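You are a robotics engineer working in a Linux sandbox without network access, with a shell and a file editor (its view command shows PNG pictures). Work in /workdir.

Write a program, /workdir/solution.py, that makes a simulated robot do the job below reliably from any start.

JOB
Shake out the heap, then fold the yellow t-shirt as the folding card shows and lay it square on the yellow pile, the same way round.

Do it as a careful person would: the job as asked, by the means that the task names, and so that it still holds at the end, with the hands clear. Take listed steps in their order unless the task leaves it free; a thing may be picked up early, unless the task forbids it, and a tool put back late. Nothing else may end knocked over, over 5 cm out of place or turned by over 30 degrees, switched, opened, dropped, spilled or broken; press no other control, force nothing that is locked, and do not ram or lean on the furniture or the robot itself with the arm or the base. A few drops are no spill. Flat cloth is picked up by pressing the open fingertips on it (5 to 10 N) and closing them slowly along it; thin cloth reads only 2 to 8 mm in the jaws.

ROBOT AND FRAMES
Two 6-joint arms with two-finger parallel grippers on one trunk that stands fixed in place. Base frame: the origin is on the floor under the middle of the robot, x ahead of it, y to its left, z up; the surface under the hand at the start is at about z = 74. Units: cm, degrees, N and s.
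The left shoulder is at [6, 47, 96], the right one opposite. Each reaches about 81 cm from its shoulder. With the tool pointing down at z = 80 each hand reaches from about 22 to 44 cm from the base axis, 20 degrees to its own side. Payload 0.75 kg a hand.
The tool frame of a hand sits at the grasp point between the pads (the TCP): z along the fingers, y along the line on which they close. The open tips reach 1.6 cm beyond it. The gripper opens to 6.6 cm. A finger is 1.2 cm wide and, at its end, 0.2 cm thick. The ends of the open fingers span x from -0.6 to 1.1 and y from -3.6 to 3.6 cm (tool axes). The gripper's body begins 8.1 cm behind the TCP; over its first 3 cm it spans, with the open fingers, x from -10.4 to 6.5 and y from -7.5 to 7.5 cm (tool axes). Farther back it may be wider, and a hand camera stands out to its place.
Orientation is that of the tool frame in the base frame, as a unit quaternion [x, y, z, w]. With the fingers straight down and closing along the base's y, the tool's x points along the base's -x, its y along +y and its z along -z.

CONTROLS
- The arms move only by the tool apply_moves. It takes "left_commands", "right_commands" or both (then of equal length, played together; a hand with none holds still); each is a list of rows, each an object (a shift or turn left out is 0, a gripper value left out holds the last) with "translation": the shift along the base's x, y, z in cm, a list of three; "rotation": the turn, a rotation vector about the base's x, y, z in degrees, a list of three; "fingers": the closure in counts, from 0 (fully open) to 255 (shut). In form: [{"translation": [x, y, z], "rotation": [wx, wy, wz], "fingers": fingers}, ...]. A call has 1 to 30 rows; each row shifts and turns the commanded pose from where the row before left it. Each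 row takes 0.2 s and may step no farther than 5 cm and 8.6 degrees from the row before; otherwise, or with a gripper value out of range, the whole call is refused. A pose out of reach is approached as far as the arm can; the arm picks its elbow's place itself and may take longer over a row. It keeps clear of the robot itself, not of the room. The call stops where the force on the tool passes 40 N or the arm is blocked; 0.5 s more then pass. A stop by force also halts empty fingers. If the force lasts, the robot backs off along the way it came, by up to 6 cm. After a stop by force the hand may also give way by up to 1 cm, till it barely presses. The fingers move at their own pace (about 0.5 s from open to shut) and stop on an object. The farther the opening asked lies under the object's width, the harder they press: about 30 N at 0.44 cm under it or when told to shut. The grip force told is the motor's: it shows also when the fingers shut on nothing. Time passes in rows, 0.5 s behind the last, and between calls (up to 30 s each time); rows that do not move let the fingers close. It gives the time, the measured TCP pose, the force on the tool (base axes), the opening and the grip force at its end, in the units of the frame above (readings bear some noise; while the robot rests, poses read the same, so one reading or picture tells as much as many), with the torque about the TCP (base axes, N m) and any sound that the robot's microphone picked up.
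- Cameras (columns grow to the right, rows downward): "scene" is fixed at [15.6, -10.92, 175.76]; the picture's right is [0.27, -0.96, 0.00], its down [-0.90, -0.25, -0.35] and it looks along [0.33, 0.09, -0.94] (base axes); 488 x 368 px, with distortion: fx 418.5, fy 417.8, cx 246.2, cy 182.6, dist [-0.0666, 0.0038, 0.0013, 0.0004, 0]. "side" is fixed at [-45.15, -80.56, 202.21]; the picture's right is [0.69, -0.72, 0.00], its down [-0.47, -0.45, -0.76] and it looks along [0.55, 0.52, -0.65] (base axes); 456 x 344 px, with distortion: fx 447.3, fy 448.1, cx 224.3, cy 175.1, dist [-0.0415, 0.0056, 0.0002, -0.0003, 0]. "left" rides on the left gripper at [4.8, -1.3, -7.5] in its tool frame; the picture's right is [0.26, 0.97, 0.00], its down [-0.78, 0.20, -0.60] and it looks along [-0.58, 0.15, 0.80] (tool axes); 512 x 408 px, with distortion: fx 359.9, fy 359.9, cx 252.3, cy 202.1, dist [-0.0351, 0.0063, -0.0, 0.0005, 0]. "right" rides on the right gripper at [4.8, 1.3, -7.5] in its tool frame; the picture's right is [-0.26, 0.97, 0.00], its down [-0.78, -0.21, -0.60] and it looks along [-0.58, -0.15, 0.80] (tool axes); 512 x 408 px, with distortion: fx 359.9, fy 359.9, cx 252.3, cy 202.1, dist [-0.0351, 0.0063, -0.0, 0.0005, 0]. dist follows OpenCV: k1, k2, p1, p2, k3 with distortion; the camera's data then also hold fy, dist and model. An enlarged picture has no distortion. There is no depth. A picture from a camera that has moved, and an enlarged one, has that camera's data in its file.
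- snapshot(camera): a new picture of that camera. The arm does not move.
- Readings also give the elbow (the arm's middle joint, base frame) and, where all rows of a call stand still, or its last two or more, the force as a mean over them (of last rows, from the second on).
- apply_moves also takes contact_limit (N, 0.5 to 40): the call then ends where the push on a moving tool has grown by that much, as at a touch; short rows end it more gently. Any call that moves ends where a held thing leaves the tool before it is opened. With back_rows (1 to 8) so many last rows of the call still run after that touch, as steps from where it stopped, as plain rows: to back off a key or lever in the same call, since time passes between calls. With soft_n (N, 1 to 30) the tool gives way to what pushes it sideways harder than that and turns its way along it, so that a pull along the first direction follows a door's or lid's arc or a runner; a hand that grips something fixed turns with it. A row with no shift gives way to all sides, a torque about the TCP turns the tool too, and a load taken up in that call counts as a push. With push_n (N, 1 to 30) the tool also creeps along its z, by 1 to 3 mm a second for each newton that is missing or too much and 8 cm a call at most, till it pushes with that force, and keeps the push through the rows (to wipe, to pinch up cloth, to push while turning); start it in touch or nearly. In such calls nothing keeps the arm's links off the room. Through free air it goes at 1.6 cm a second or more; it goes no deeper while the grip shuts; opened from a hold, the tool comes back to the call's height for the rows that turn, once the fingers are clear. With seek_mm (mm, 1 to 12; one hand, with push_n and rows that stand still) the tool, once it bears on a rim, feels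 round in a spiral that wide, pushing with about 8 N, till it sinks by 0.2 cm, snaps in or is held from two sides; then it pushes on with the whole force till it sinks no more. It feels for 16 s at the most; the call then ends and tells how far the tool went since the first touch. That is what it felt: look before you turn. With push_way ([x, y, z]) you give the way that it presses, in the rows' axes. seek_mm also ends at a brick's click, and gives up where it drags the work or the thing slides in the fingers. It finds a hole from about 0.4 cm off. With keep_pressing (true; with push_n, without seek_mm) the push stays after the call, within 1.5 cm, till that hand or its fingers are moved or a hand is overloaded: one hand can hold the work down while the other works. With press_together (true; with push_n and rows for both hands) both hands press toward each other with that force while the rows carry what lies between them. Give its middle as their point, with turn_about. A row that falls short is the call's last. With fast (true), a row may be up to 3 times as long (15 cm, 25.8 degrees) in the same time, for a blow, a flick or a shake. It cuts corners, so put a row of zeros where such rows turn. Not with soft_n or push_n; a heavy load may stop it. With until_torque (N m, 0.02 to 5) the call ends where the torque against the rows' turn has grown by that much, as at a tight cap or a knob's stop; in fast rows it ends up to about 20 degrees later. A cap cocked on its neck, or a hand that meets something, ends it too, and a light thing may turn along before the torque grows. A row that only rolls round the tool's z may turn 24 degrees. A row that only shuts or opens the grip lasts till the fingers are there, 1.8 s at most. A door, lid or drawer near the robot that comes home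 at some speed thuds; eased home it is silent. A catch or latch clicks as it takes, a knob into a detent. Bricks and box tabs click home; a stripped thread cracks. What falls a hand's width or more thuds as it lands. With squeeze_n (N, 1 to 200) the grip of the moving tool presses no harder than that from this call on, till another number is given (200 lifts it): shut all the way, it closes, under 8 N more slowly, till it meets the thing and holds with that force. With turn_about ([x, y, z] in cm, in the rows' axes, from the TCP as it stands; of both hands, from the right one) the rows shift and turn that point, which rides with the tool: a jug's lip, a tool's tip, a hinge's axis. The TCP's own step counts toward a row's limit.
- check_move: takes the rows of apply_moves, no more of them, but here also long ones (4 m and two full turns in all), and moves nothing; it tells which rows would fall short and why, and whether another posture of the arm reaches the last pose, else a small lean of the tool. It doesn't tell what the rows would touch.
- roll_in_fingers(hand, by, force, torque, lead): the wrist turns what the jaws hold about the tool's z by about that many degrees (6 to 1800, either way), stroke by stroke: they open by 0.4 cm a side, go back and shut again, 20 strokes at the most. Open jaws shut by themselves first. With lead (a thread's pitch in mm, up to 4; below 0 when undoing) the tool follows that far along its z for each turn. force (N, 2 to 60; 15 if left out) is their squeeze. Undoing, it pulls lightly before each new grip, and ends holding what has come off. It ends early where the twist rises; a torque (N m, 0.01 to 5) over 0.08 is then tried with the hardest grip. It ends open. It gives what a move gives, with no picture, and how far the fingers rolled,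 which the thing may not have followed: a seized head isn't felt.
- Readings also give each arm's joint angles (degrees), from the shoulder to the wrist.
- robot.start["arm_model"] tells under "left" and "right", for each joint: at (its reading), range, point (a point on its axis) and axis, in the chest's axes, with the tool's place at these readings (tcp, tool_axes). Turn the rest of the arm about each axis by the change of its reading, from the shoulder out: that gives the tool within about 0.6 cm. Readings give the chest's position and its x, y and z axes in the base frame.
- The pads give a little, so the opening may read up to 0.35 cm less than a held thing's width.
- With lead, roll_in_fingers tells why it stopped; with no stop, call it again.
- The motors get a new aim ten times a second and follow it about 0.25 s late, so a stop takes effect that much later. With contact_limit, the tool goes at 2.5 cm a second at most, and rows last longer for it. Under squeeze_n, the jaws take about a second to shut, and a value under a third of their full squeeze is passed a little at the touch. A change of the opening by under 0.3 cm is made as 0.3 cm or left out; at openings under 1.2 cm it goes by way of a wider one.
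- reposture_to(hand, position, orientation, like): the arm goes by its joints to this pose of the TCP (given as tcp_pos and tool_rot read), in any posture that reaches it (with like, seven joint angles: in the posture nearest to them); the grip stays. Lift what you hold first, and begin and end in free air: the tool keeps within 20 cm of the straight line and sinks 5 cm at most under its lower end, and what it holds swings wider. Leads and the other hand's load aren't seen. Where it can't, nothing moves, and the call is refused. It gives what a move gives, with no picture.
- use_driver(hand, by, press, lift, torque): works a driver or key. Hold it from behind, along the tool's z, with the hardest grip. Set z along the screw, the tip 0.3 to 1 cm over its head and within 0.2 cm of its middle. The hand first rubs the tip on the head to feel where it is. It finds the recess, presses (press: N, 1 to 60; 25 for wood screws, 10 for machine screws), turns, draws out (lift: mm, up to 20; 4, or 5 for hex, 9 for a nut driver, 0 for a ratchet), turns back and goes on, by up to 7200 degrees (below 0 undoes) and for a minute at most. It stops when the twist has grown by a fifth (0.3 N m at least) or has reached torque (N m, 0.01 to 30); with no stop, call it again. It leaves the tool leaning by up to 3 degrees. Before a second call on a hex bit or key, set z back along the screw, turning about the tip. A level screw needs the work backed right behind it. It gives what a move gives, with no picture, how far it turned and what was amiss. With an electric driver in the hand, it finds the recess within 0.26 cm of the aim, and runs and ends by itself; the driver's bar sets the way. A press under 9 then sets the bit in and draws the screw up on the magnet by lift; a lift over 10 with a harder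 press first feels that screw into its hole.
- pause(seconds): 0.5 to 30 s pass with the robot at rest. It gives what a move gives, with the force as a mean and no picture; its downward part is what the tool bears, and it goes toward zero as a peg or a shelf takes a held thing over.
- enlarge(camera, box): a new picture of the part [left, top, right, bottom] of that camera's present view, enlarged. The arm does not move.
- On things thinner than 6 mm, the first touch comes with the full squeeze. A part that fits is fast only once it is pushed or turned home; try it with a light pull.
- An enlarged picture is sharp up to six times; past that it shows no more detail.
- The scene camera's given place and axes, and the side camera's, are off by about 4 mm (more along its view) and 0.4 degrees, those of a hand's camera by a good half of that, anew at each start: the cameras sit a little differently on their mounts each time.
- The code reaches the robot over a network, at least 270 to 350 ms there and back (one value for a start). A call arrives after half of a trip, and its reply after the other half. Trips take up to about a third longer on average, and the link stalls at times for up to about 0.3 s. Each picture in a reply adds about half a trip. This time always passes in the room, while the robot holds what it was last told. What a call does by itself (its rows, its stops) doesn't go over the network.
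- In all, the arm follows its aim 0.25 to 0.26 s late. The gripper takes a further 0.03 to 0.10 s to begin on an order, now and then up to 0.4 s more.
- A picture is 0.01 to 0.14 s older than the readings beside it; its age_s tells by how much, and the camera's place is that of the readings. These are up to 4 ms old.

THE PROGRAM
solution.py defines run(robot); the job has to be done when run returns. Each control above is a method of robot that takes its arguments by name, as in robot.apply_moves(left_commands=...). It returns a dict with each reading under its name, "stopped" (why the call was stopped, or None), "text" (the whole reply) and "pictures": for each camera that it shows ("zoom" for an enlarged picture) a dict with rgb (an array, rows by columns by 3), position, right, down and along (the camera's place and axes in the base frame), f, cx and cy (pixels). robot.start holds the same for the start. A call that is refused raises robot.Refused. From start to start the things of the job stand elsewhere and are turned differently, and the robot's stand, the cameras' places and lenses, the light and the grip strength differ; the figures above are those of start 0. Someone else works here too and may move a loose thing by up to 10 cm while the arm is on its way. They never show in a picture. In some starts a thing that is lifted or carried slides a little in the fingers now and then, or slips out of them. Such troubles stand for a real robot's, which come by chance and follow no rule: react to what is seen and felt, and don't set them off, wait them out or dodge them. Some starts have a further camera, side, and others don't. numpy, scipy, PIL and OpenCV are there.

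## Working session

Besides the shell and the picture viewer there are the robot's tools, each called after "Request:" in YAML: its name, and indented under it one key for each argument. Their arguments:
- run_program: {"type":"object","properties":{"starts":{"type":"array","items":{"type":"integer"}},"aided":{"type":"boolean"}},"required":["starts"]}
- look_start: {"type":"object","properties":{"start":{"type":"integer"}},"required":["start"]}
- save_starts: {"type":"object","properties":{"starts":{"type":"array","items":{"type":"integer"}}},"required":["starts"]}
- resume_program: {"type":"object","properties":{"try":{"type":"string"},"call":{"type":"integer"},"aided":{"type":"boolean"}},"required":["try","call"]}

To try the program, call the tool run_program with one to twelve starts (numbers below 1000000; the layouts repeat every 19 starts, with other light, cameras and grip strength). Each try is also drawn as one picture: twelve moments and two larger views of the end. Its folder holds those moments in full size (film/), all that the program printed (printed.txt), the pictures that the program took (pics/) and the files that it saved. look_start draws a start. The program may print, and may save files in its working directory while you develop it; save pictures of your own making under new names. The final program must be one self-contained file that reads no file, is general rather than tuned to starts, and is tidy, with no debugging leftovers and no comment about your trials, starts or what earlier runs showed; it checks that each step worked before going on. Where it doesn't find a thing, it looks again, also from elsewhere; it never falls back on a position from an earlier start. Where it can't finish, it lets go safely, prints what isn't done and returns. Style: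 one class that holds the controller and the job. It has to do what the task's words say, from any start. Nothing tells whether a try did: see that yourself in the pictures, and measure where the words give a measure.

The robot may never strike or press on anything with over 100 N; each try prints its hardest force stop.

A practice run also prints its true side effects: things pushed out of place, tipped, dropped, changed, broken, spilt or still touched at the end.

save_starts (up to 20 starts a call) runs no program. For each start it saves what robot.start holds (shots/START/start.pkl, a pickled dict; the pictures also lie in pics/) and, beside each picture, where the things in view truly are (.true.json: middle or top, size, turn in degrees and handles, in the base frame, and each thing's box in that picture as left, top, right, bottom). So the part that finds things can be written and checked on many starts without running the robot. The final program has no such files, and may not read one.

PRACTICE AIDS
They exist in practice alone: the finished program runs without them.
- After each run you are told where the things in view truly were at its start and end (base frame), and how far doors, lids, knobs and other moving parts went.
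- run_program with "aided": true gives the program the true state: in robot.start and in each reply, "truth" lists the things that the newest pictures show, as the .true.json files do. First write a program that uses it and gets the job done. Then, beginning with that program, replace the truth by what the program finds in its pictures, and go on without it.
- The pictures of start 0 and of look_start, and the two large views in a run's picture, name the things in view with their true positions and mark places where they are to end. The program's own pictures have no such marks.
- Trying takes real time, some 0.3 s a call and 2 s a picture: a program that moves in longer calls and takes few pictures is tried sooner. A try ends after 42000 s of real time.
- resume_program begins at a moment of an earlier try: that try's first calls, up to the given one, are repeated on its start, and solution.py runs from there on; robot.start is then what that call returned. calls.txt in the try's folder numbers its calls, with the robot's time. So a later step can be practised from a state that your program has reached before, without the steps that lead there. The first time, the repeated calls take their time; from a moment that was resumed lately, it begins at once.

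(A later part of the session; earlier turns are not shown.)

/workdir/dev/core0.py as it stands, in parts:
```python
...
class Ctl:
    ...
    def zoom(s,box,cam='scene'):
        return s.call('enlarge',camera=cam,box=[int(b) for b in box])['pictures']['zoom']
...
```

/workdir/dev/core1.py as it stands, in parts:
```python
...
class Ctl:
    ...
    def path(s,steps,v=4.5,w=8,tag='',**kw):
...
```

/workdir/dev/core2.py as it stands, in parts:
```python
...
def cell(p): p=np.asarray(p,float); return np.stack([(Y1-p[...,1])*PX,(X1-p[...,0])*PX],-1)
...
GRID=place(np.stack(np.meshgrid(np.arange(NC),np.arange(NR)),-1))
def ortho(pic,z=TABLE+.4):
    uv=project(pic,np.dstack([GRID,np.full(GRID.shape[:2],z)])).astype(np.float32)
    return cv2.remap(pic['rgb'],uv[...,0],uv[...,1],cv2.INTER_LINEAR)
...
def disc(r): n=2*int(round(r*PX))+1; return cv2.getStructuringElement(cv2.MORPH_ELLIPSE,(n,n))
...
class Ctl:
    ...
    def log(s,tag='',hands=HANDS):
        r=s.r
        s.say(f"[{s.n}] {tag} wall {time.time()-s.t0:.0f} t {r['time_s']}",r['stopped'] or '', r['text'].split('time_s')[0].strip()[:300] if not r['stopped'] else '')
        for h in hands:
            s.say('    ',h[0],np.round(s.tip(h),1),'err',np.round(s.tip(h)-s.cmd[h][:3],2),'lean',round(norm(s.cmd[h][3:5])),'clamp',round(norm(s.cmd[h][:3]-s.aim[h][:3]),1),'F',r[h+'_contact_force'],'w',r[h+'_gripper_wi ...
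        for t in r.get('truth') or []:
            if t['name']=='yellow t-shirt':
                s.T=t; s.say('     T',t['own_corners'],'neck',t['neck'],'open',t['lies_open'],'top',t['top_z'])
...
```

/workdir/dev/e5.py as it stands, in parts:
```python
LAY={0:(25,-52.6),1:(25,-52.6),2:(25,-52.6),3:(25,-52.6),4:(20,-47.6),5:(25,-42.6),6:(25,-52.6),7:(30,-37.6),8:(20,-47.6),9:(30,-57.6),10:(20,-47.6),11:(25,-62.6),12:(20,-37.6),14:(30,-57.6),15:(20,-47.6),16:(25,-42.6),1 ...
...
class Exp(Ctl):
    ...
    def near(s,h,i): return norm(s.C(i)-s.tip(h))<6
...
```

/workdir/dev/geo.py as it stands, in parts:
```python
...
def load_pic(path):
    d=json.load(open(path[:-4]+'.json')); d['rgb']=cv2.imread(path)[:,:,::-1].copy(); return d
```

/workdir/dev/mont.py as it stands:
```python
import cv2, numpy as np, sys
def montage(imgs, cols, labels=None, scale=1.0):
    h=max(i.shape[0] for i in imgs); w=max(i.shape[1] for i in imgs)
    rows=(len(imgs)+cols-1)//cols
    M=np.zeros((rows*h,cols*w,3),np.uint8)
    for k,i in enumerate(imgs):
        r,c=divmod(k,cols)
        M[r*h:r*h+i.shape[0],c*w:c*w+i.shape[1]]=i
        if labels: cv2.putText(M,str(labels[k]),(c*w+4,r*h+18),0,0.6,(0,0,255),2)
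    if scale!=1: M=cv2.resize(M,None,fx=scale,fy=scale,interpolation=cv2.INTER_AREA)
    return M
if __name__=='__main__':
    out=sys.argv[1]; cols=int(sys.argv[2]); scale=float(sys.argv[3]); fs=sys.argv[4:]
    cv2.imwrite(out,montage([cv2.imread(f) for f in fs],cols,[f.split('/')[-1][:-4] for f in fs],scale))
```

View /workdir/tmp/a.png

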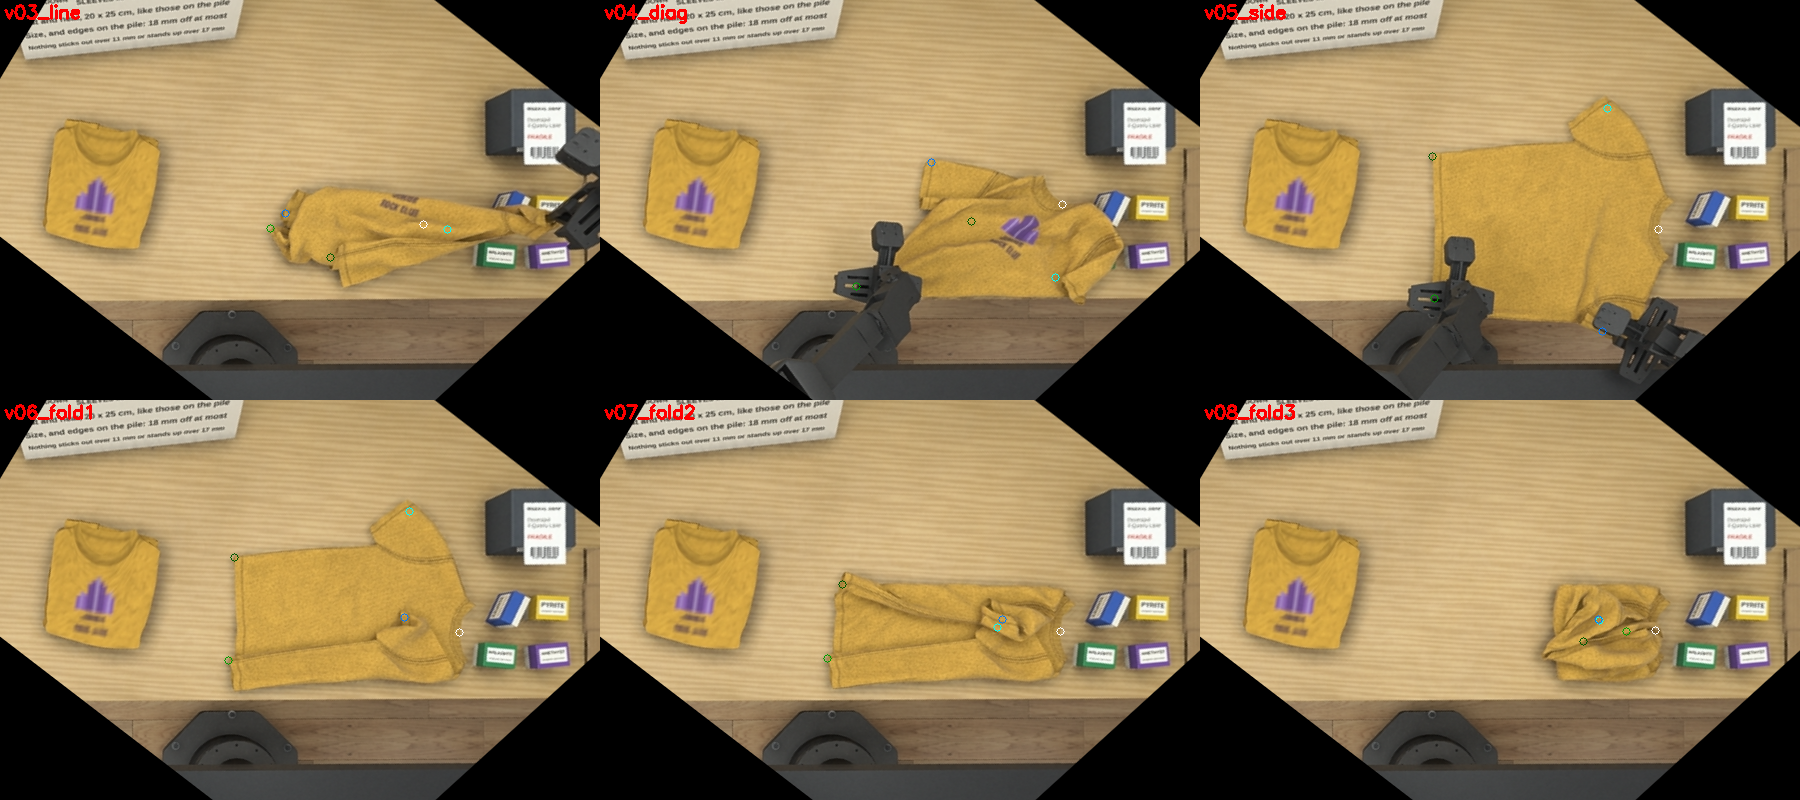

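```bash
cd /workdir; ls runs/008_start4/pics runs/008_start14/pics | tr '\n' ' '; cat > tmp/a.py <<'E'
import sys; sys.path.insert(0,'dev')
import pickle, numpy as np, cv2, glob
from mont import montage
from geo import load_pic
exec(open('dev/core2.py').read().split('class Ctl')[0])
ims=[];lab=[]
for s in (4,14):
    fs=sorted(glob.glob(f'runs/008_start{s}/pics/*zoom.png'))[4:]
    for f in fs[:3]:
        p=load_pic(f); im=ortho(p)
        ims.append(im[:,:,::-1].copy()); lab.append(f[9:])
    for f in fs[:3]:
        p=load_pic(f); im=ortho(p).astype(int)
        m=(GRID[...,0]>31)&(GRID[...,0]<58)&(GRID[...,1]>-40)&(GRID[...,1]<40)&(im.sum(-1)>0)
        P=im[m]; H=np.zeros((400,600,3),np.uint8)
        for k,(a,b) in enumerate(((1,2),(0,1))):
            h=np.histogram2d(P[:,b],P[:,a],bins=256,range=[[0,256],[0,256]])[0][::-1]
            H[50:306,20+k*290:276+k*290]=cv2.applyColorMap(np.clip(np.log1p(h)*50,0,255).astype(np.uint8),cv2.COLORMAP_JET)
        ims.append(H); lab.append('B vs G ; G vs R')
cv2.imwrite('tmp/a.png',montage(ims,3,lab,1))
E
python tmp/a.py
```

```text
runs/008_start14/pics: 000_left.json 000_left.png 000_right.json 000_right.png 000_scene.json 000_scene.png 000_side.json 000_side.png 002_scene.json 002_scene.png 003_zoom.json 003_zoom.png 004_zoom.json 004_zoom.png 006_zoom.json 006_zoom.png 010_zoom.json 010_zoom.png 021_zoom.json 021_zoom.png 028_side.json 028_side.png 033_zoom.json 033_zoom.png 040_side.json 040_side.png 041_scene.json 041_scene.png 045_zoom.json 045_zoom.png 046_side.json 046_side.png 050_side.json 050_side.png 051_scene.json 051_scene.png 055_zoom.json 055_zoom.png 056_side.json 056_side.png  runs/008_start4/pics: 000_left.json 000_left.png 000_right.json 000_right.png 000_scene.json 000_scene.png 000_side.json 000_side.png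 002_scene.json 002_scene.png 003_zoom.json 003_zoom.png 004_zoom.json 004_zoom.png 006_zoom.json 006_zoom.png 010_zoom.json 010_zoom.png 021_zoom.json 021_zoom.png 028_side.json 028_side.png 033_zoom.json 033_zoom.png 041_side.json 041_side.png 042_scene.json 042_scene.png 046_zoom.json 046_zoom.png 047_side.json 047_side.png 051_side.json 051_side.png 052_scene.json 052_scene.png 056_zoom.json 056_zoom.png 057_side.json 057_side.png 
```

View /workdir/tmp/a.png

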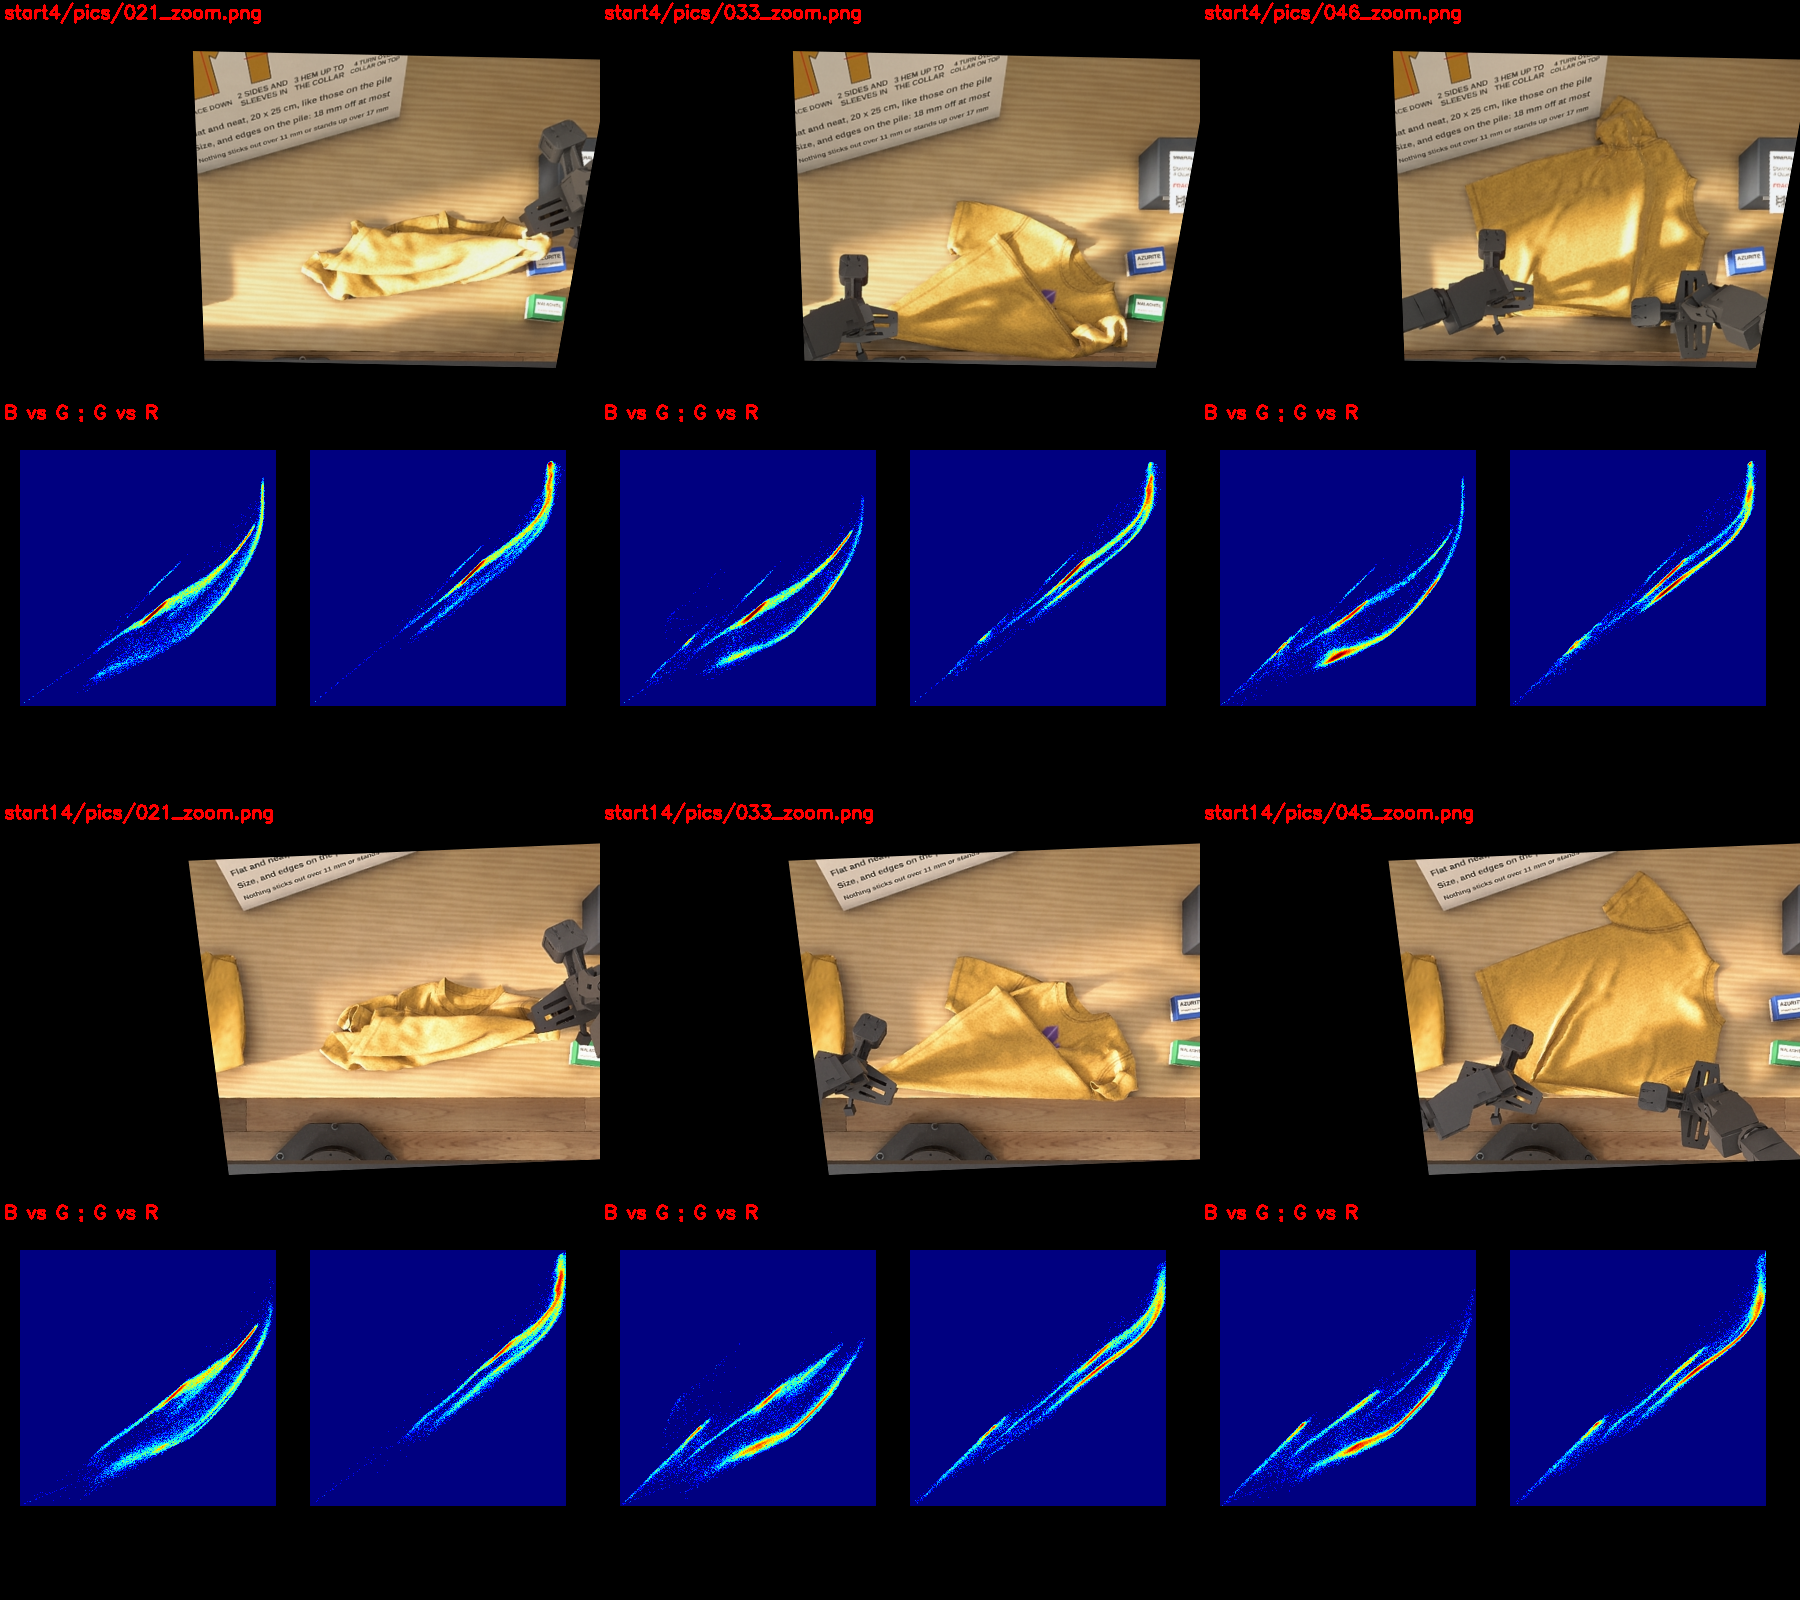

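```bash
cd /workdir; cat > tmp/a.py <<'E'
import sys; sys.path.insert(0,'dev')
import pickle, numpy as np, cv2, glob
from mont import montage
from geo import load_pic
exec(open('dev/core2.py').read().split('class Ctl')[0])
for cam in ('scene','side'):
    ims=[];lab=[]
    for s in list(range(38))+[45]:
        p=pickle.load(open(f'shots/{s}/start.pkl','rb'))['pictures'][cam]
        im=cv2.GaussianBlur(ortho(p),(0,0),.8).astype(int)
        m=(GRID[...,0]>31)&(GRID[...,0]<58)&(GRID[...,1]>-40)&(GRID[...,1]<40)&(im.sum(-1)>0)
        P=im[m]
        h=np.histogram2d(np.log((P[:,1]+1)/(P[:,2]+1))*200,P[:,1],bins=256,range=[[-6,250],[0,256]])[0][::-1]
        H=cv2.applyColorMap(np.clip(np.log1p(h)*50,0,255).astype(np.uint8),cv2.COLORMAP_JET)
        H[5::50,::4]=255; H[::4,::50]=255
        ims.append(H); lab.append(s)
    cv2.imwrite(f'tmp/{cam}.png',montage(ims,8,lab,.9))
E
python tmp/a.py
```

```text
(no output)
```

View /workdir/tmp/scene.png

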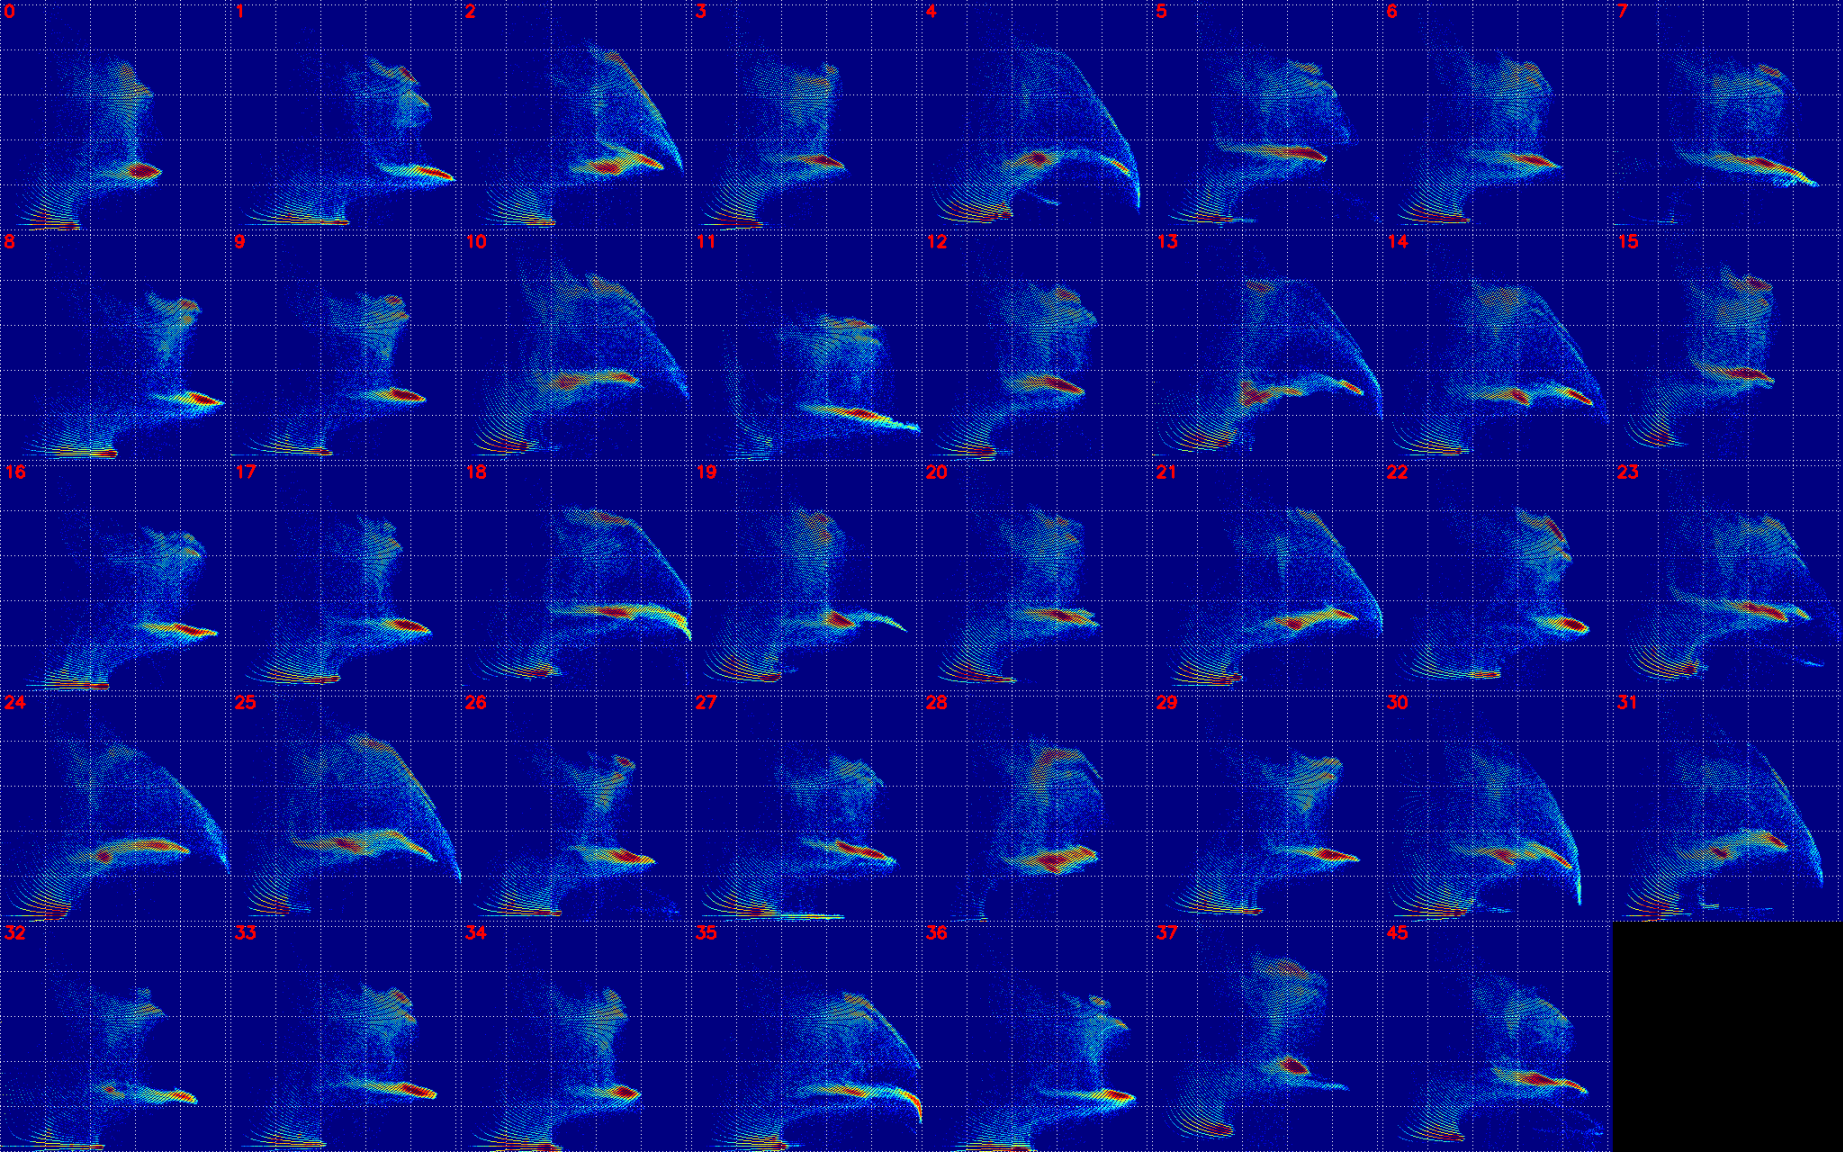

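```bash
cd /workdir; cat > tmp/a.py <<'E'
import sys; sys.path.insert(0,'dev')
import pickle, numpy as np, cv2, glob
from mont import montage
from geo import load_pic
exec(open('dev/core2.py').read().split('class Ctl')[0])
exec(open('dev/e5.py').read().split('def rigid')[0])
for cam in ('scene','side'):
    ims=[];lab=[]
    for s in list(range(38))+[45]:
        p=pickle.load(open(f'shots/{s}/start.pkl','rb'))['pictures'][cam]
        im=ortho(p)[:,:,::-1].copy()
        e,b=LAY.get(s%19,(25,-50)); b+=3.1
        cv2.rectangle(im,tuple(int(v) for v in cell([e+1,b+1])),tuple(int(v) for v in cell([max(38,e+13)+26,b+50])),(0,0,255),2)
        ims.append(im); lab.append(f"{s} {np.round(p['position']).astype(int)} {p['f']:.0f}")
    cv2.imwrite(f'tmp/{cam}.png',montage(ims,6,lab,.55))
E
python tmp/a.py
```

```text
(no output)
```

View /workdir/tmp/scene.png

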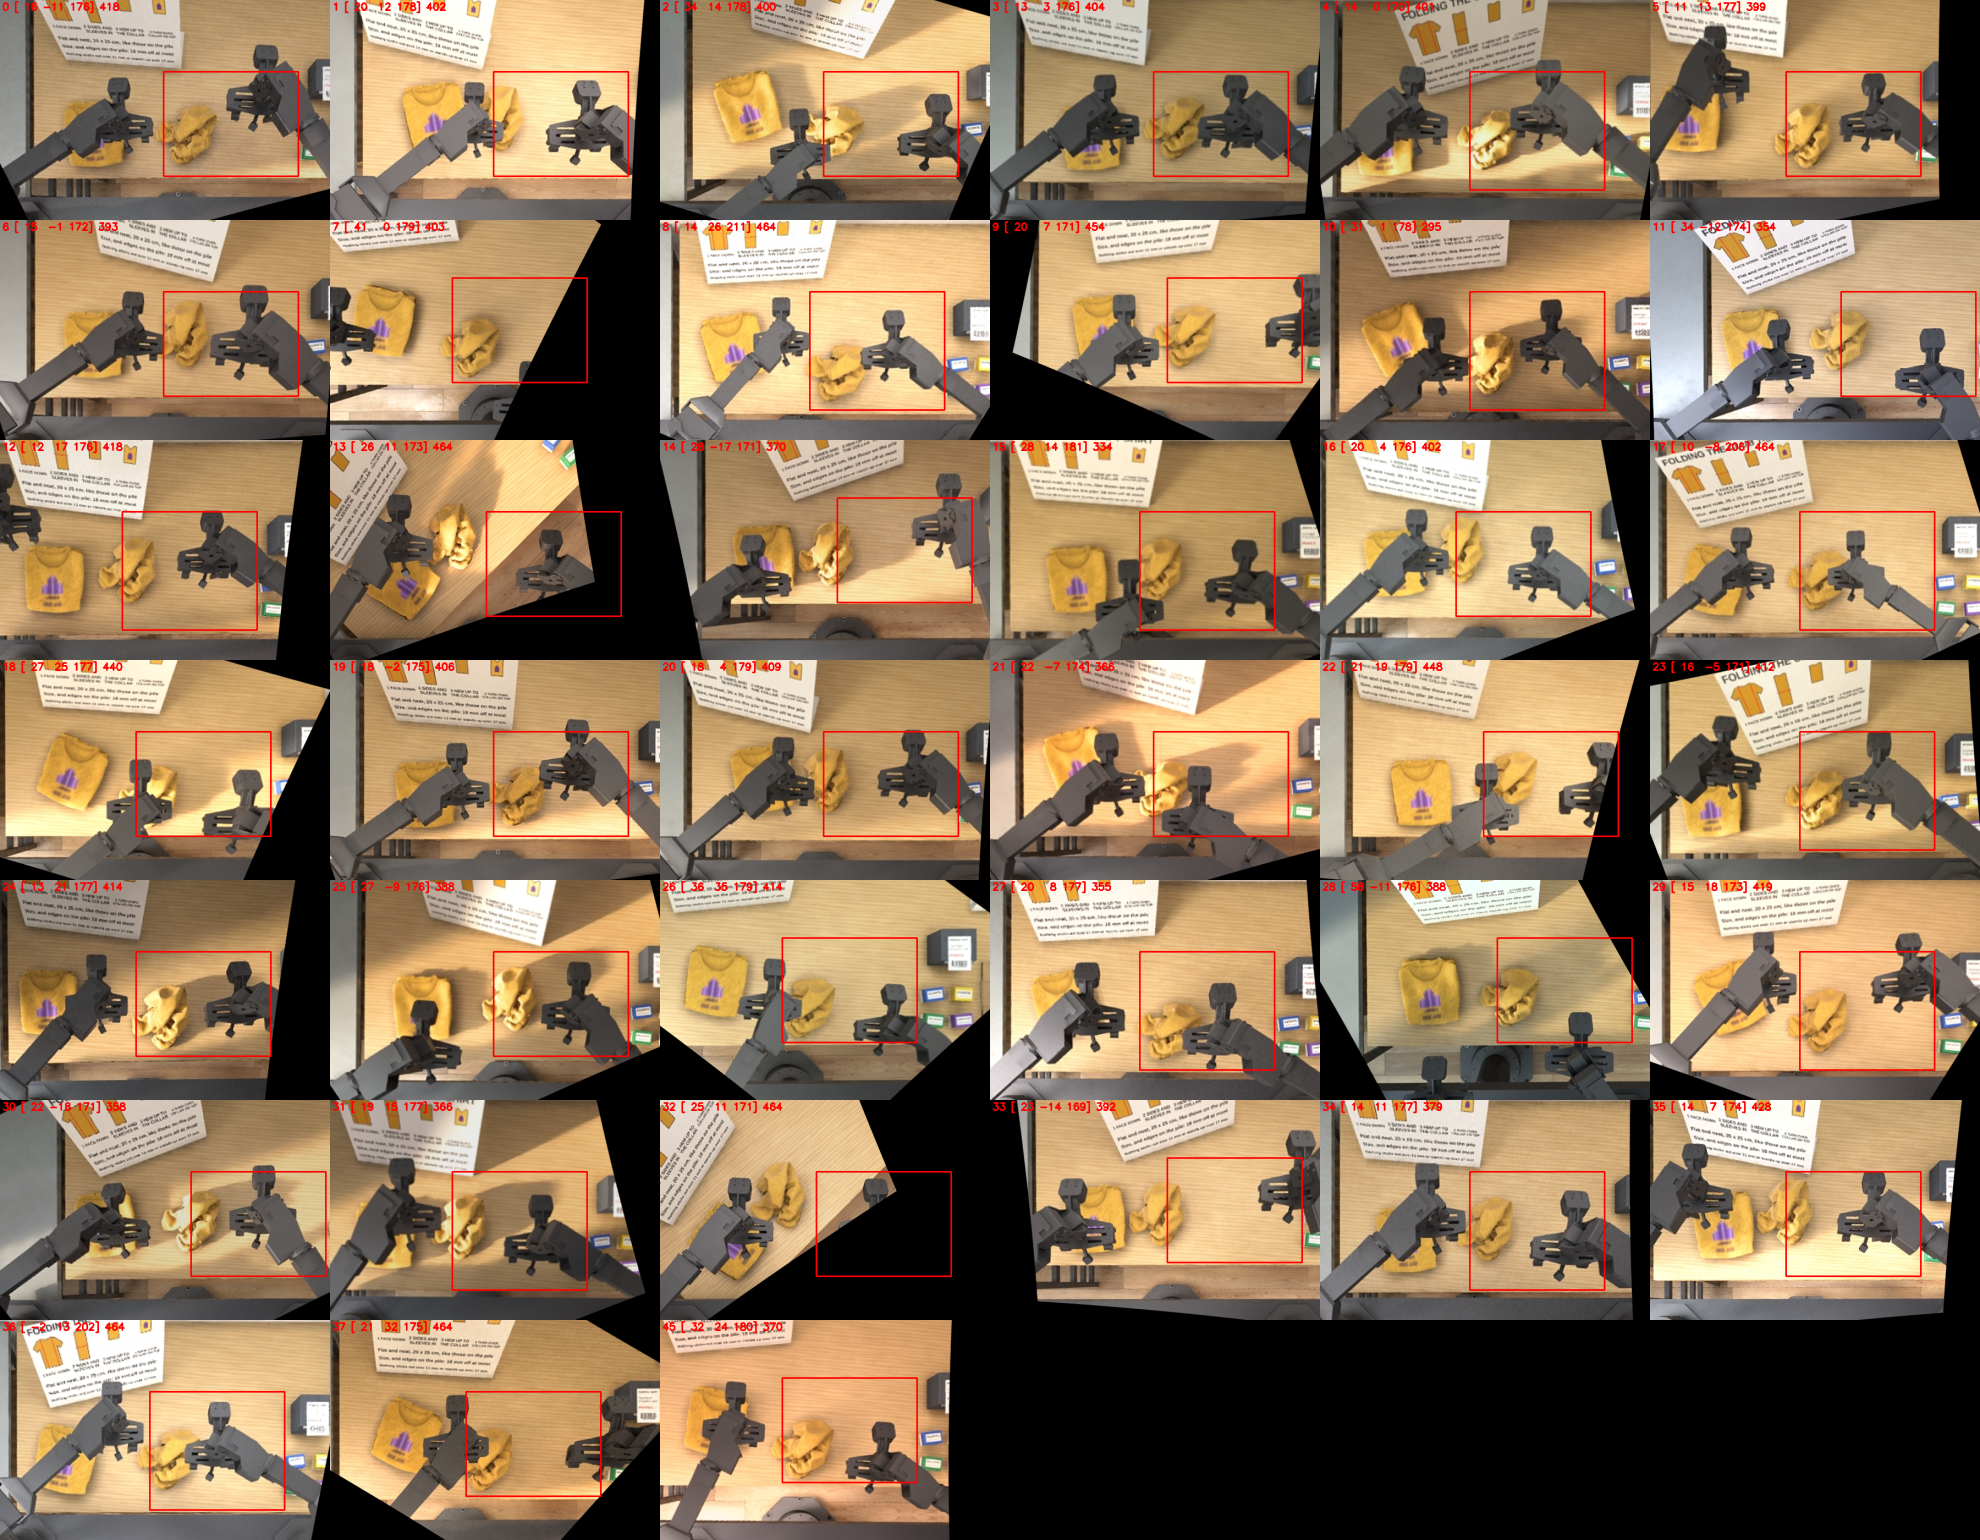

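View /workdir/tmp/side.png

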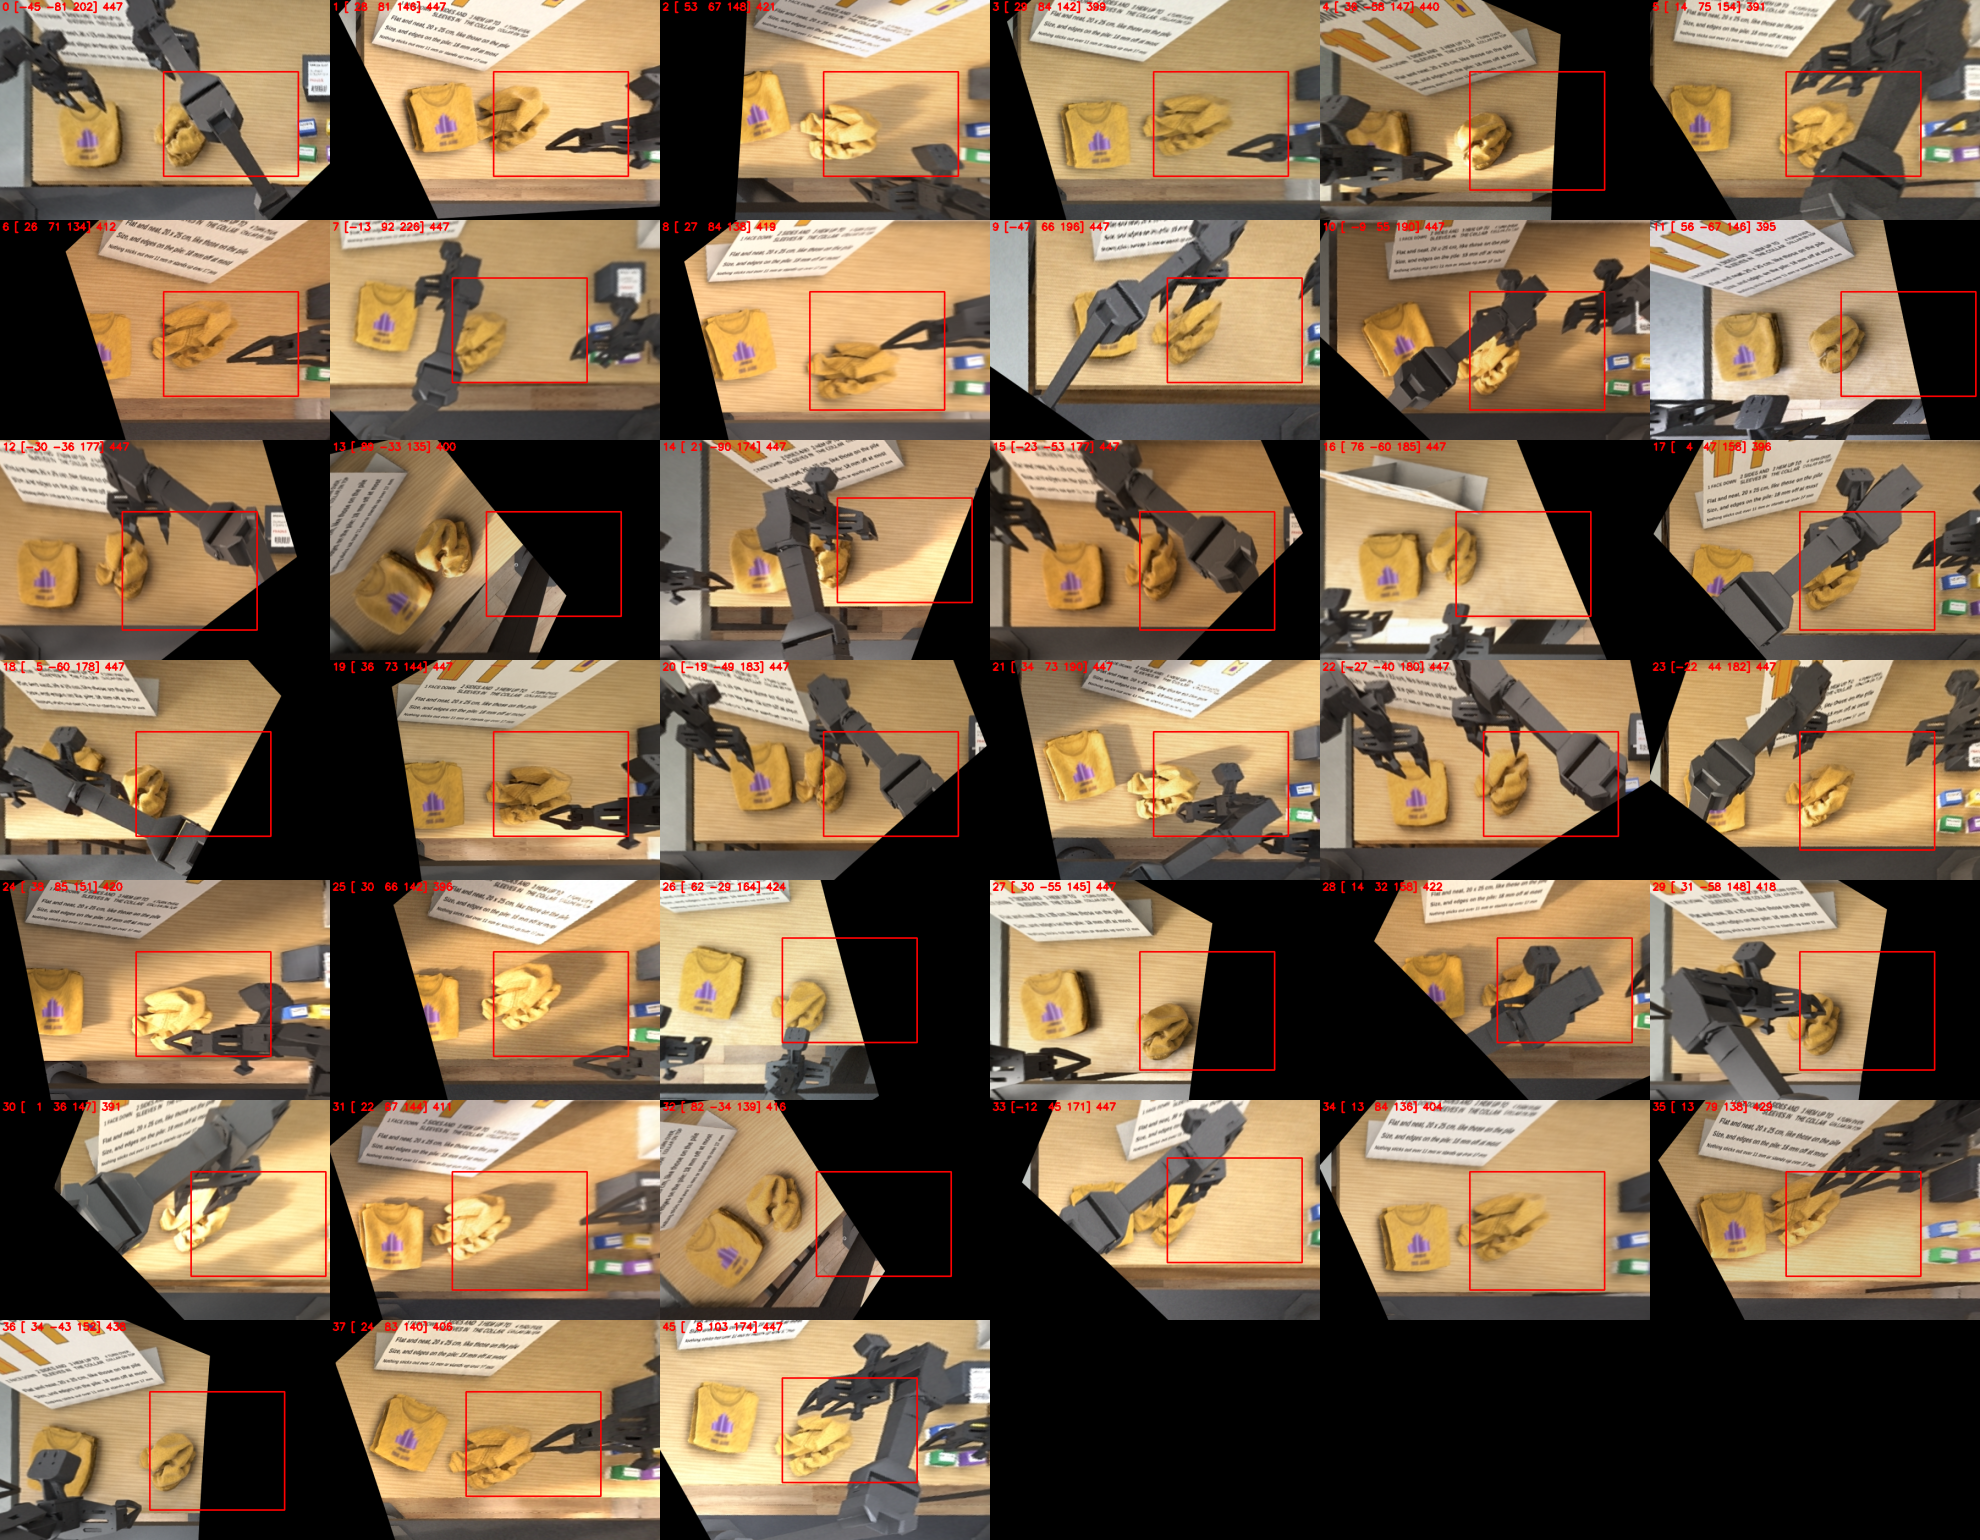

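```bash
cd /workdir; cat > dev/see0.py <<'E'
def grow(mask,r): return cv2.dilate(mask.astype(np.uint8),disc(r))>0
def shrink(mask,r): return cv2.erode(mask.astype(np.uint8),disc(r))>0
def colours(rgb,seen):
    """Masks of yellow cloth, wood and purple print."""
    red,green,blue=np.moveaxis(cv2.GaussianBlur(rgb.astype(np.float32),(0,0),.9)+2,-1,0)
    tint=np.log(green/blue)
    even=ndimage.maximum_filter(green,7)-ndimage.minimum_filter(green,7)<.13*green
    sample=seen&even&(green>60)
    count=np.histogram2d(green[sample],tint[sample],[np.arange(0,261,4),np.arange(.1,.581,.01)])[0]
    count=ndimage.gaussian_filter(count,(.7,1.2))
    start=np.unravel_index(count.argmax(),count.shape); ridge=np.zeros(len(count))
    for way in(1,-1):
        k=start[1]
        for level in range(start[0],len(count) if way>0 else -1,way):
            lo=max(k-4,0); near=count[level,lo:k+4]
            if near.max()>4: k=lo+near.argmax()
            elif way>0 and level*4>np.percentile(green[seen],99.9)-25: k=max(k-3,0)
            ridge[level]=.105+.01*k
    excess=tint-np.interp(green,np.arange(2,260,4),ndimage.gaussian_filter1d(ridge,1))
    white=max(np.percentile(green[seen],99.9),215)
    margin=np.clip(.0033*(white-green),.035,.19)
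    cloth=seen&(excess>margin)&(green>30)&(red>.97*green)
    wood=seen&~cloth&(excess>-.13)&(red>.97*green)&(green>45)
    purple=seen&(tint<-.12)&(red>1.1*green)
    return cloth,wood,purple
E
cat > tmp/a.py <<'E'
import sys; sys.path.insert(0,'dev')
import pickle, numpy as np, cv2, glob,re
from mont import montage
from geo import load_pic
exec(open('dev/core2.py').read().split('class Ctl')[0]); exec(open('dev/see0.py').read())
kind=sys.argv[1]
ims=[];lab=[]
for s in (0,1,3,4,5,9,11,12,14,16,17,26):
    L=open(f'runs/008_start{s}/log.txt').read()
    m=list(re.finditer(r'  look '+kind+r' (\d+)',L))[0 if s!=26 else -1]; n=int(m[1])
    T=eval(re.findall(r'T (\[\[.*?\]\])',L[:m.start()])[-1])
    p=load_pic(f'runs/008_start{s}/pics/{n:03d}_zoom.png'); im=ortho(p); seen=shrink(im.sum(-1)>0,.6)
    c,w,pu=colours(im,seen)
    o=im[:,:,::-1].copy(); o[~w&~c]//=2; o[pu]=(255,0,255)
    cv2.drawContours(o,cv2.findContours(c.astype(np.uint8),cv2.RETR_LIST,cv2.CHAIN_APPROX_NONE)[0],-1,(255,0,0),1)
    for i,col in enumerate([(0,160,0),(0,90,0),(255,255,0),(0,0,255)]): cv2.circle(o,tuple(int(v) for v in cell(T[i][:2])),4,col,2)
    ims.append(o[60:360,160:]); lab.append(s)
cv2.imwrite('tmp/a.png',montage(ims,4,lab,1.1))
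E
python tmp/a.py line; cp tmp/a.png tmp/line.png; python tmp/a.py diag; cp tmp/a.png tmp/diag.png; python tmp/a.py side
```

```text
Traceback (most recent call last):
  File "/workdir/tmp/a.py", line 12, in <module>
    p=load_pic(f'runs/008_start{s}/pics/{n:03d}_zoom.png'); im=ortho(p); seen=shrink(im.sum(-1)>0,.6)
  File "/workdir/dev/geo.py", line 26, in load_pic
    d=json.load(open(path[:-4]+'.json')); d['rgb']=cv2.imread(path)[:,:,::-1].copy(); return d
                ~~~~^^^^^^^^^^^^^^^^^^^
FileNotFoundError: [Errno 2] No such file or directory: 'runs/008_start0/pics/019_zoom.json'
Traceback (most recent call last):
  File "/workdir/tmp/a.py", line 12, in <module>
    p=load_pic(f'runs/008_start{s}/pics/{n:03d}_zoom.png'); im=ortho(p); seen=shrink(im.sum(-1)>0,.6)
  File "/workdir/dev/geo.py", line 26, in load_pic
    d=json.load(open(path[:-4]+'.json')); d['rgb']=cv2.imread(path)[:,:,::-1].copy(); return d
                ~~~~^^^^^^^^^^^^^^^^^^^
FileNotFoundError: [Errno 2] No such file or directory: 'runs/008_start0/pics/028_zoom.json'
Traceback (most recent call last):
  File "/workdir/tmp/a.py", line 12, in <module>
    p=load_pic(f'runs/008_start{s}/pics/{n:03d}_zoom.png'); im=ortho(p); seen=shrink(im.sum(-1)>0,.6)
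  File "/workdir/dev/geo.py", line 26, in load_pic
    d=json.load(open(path[:-4]+'.json')); d['rgb']=cv2.imread(path)[:,:,::-1].copy(); return d
                ~~~~^^^^^^^^^^^^^^^^^^^
FileNotFoundError: [Errno 2] No such file or directory: 'runs/008_start1/pics/056_zoom.json'
```

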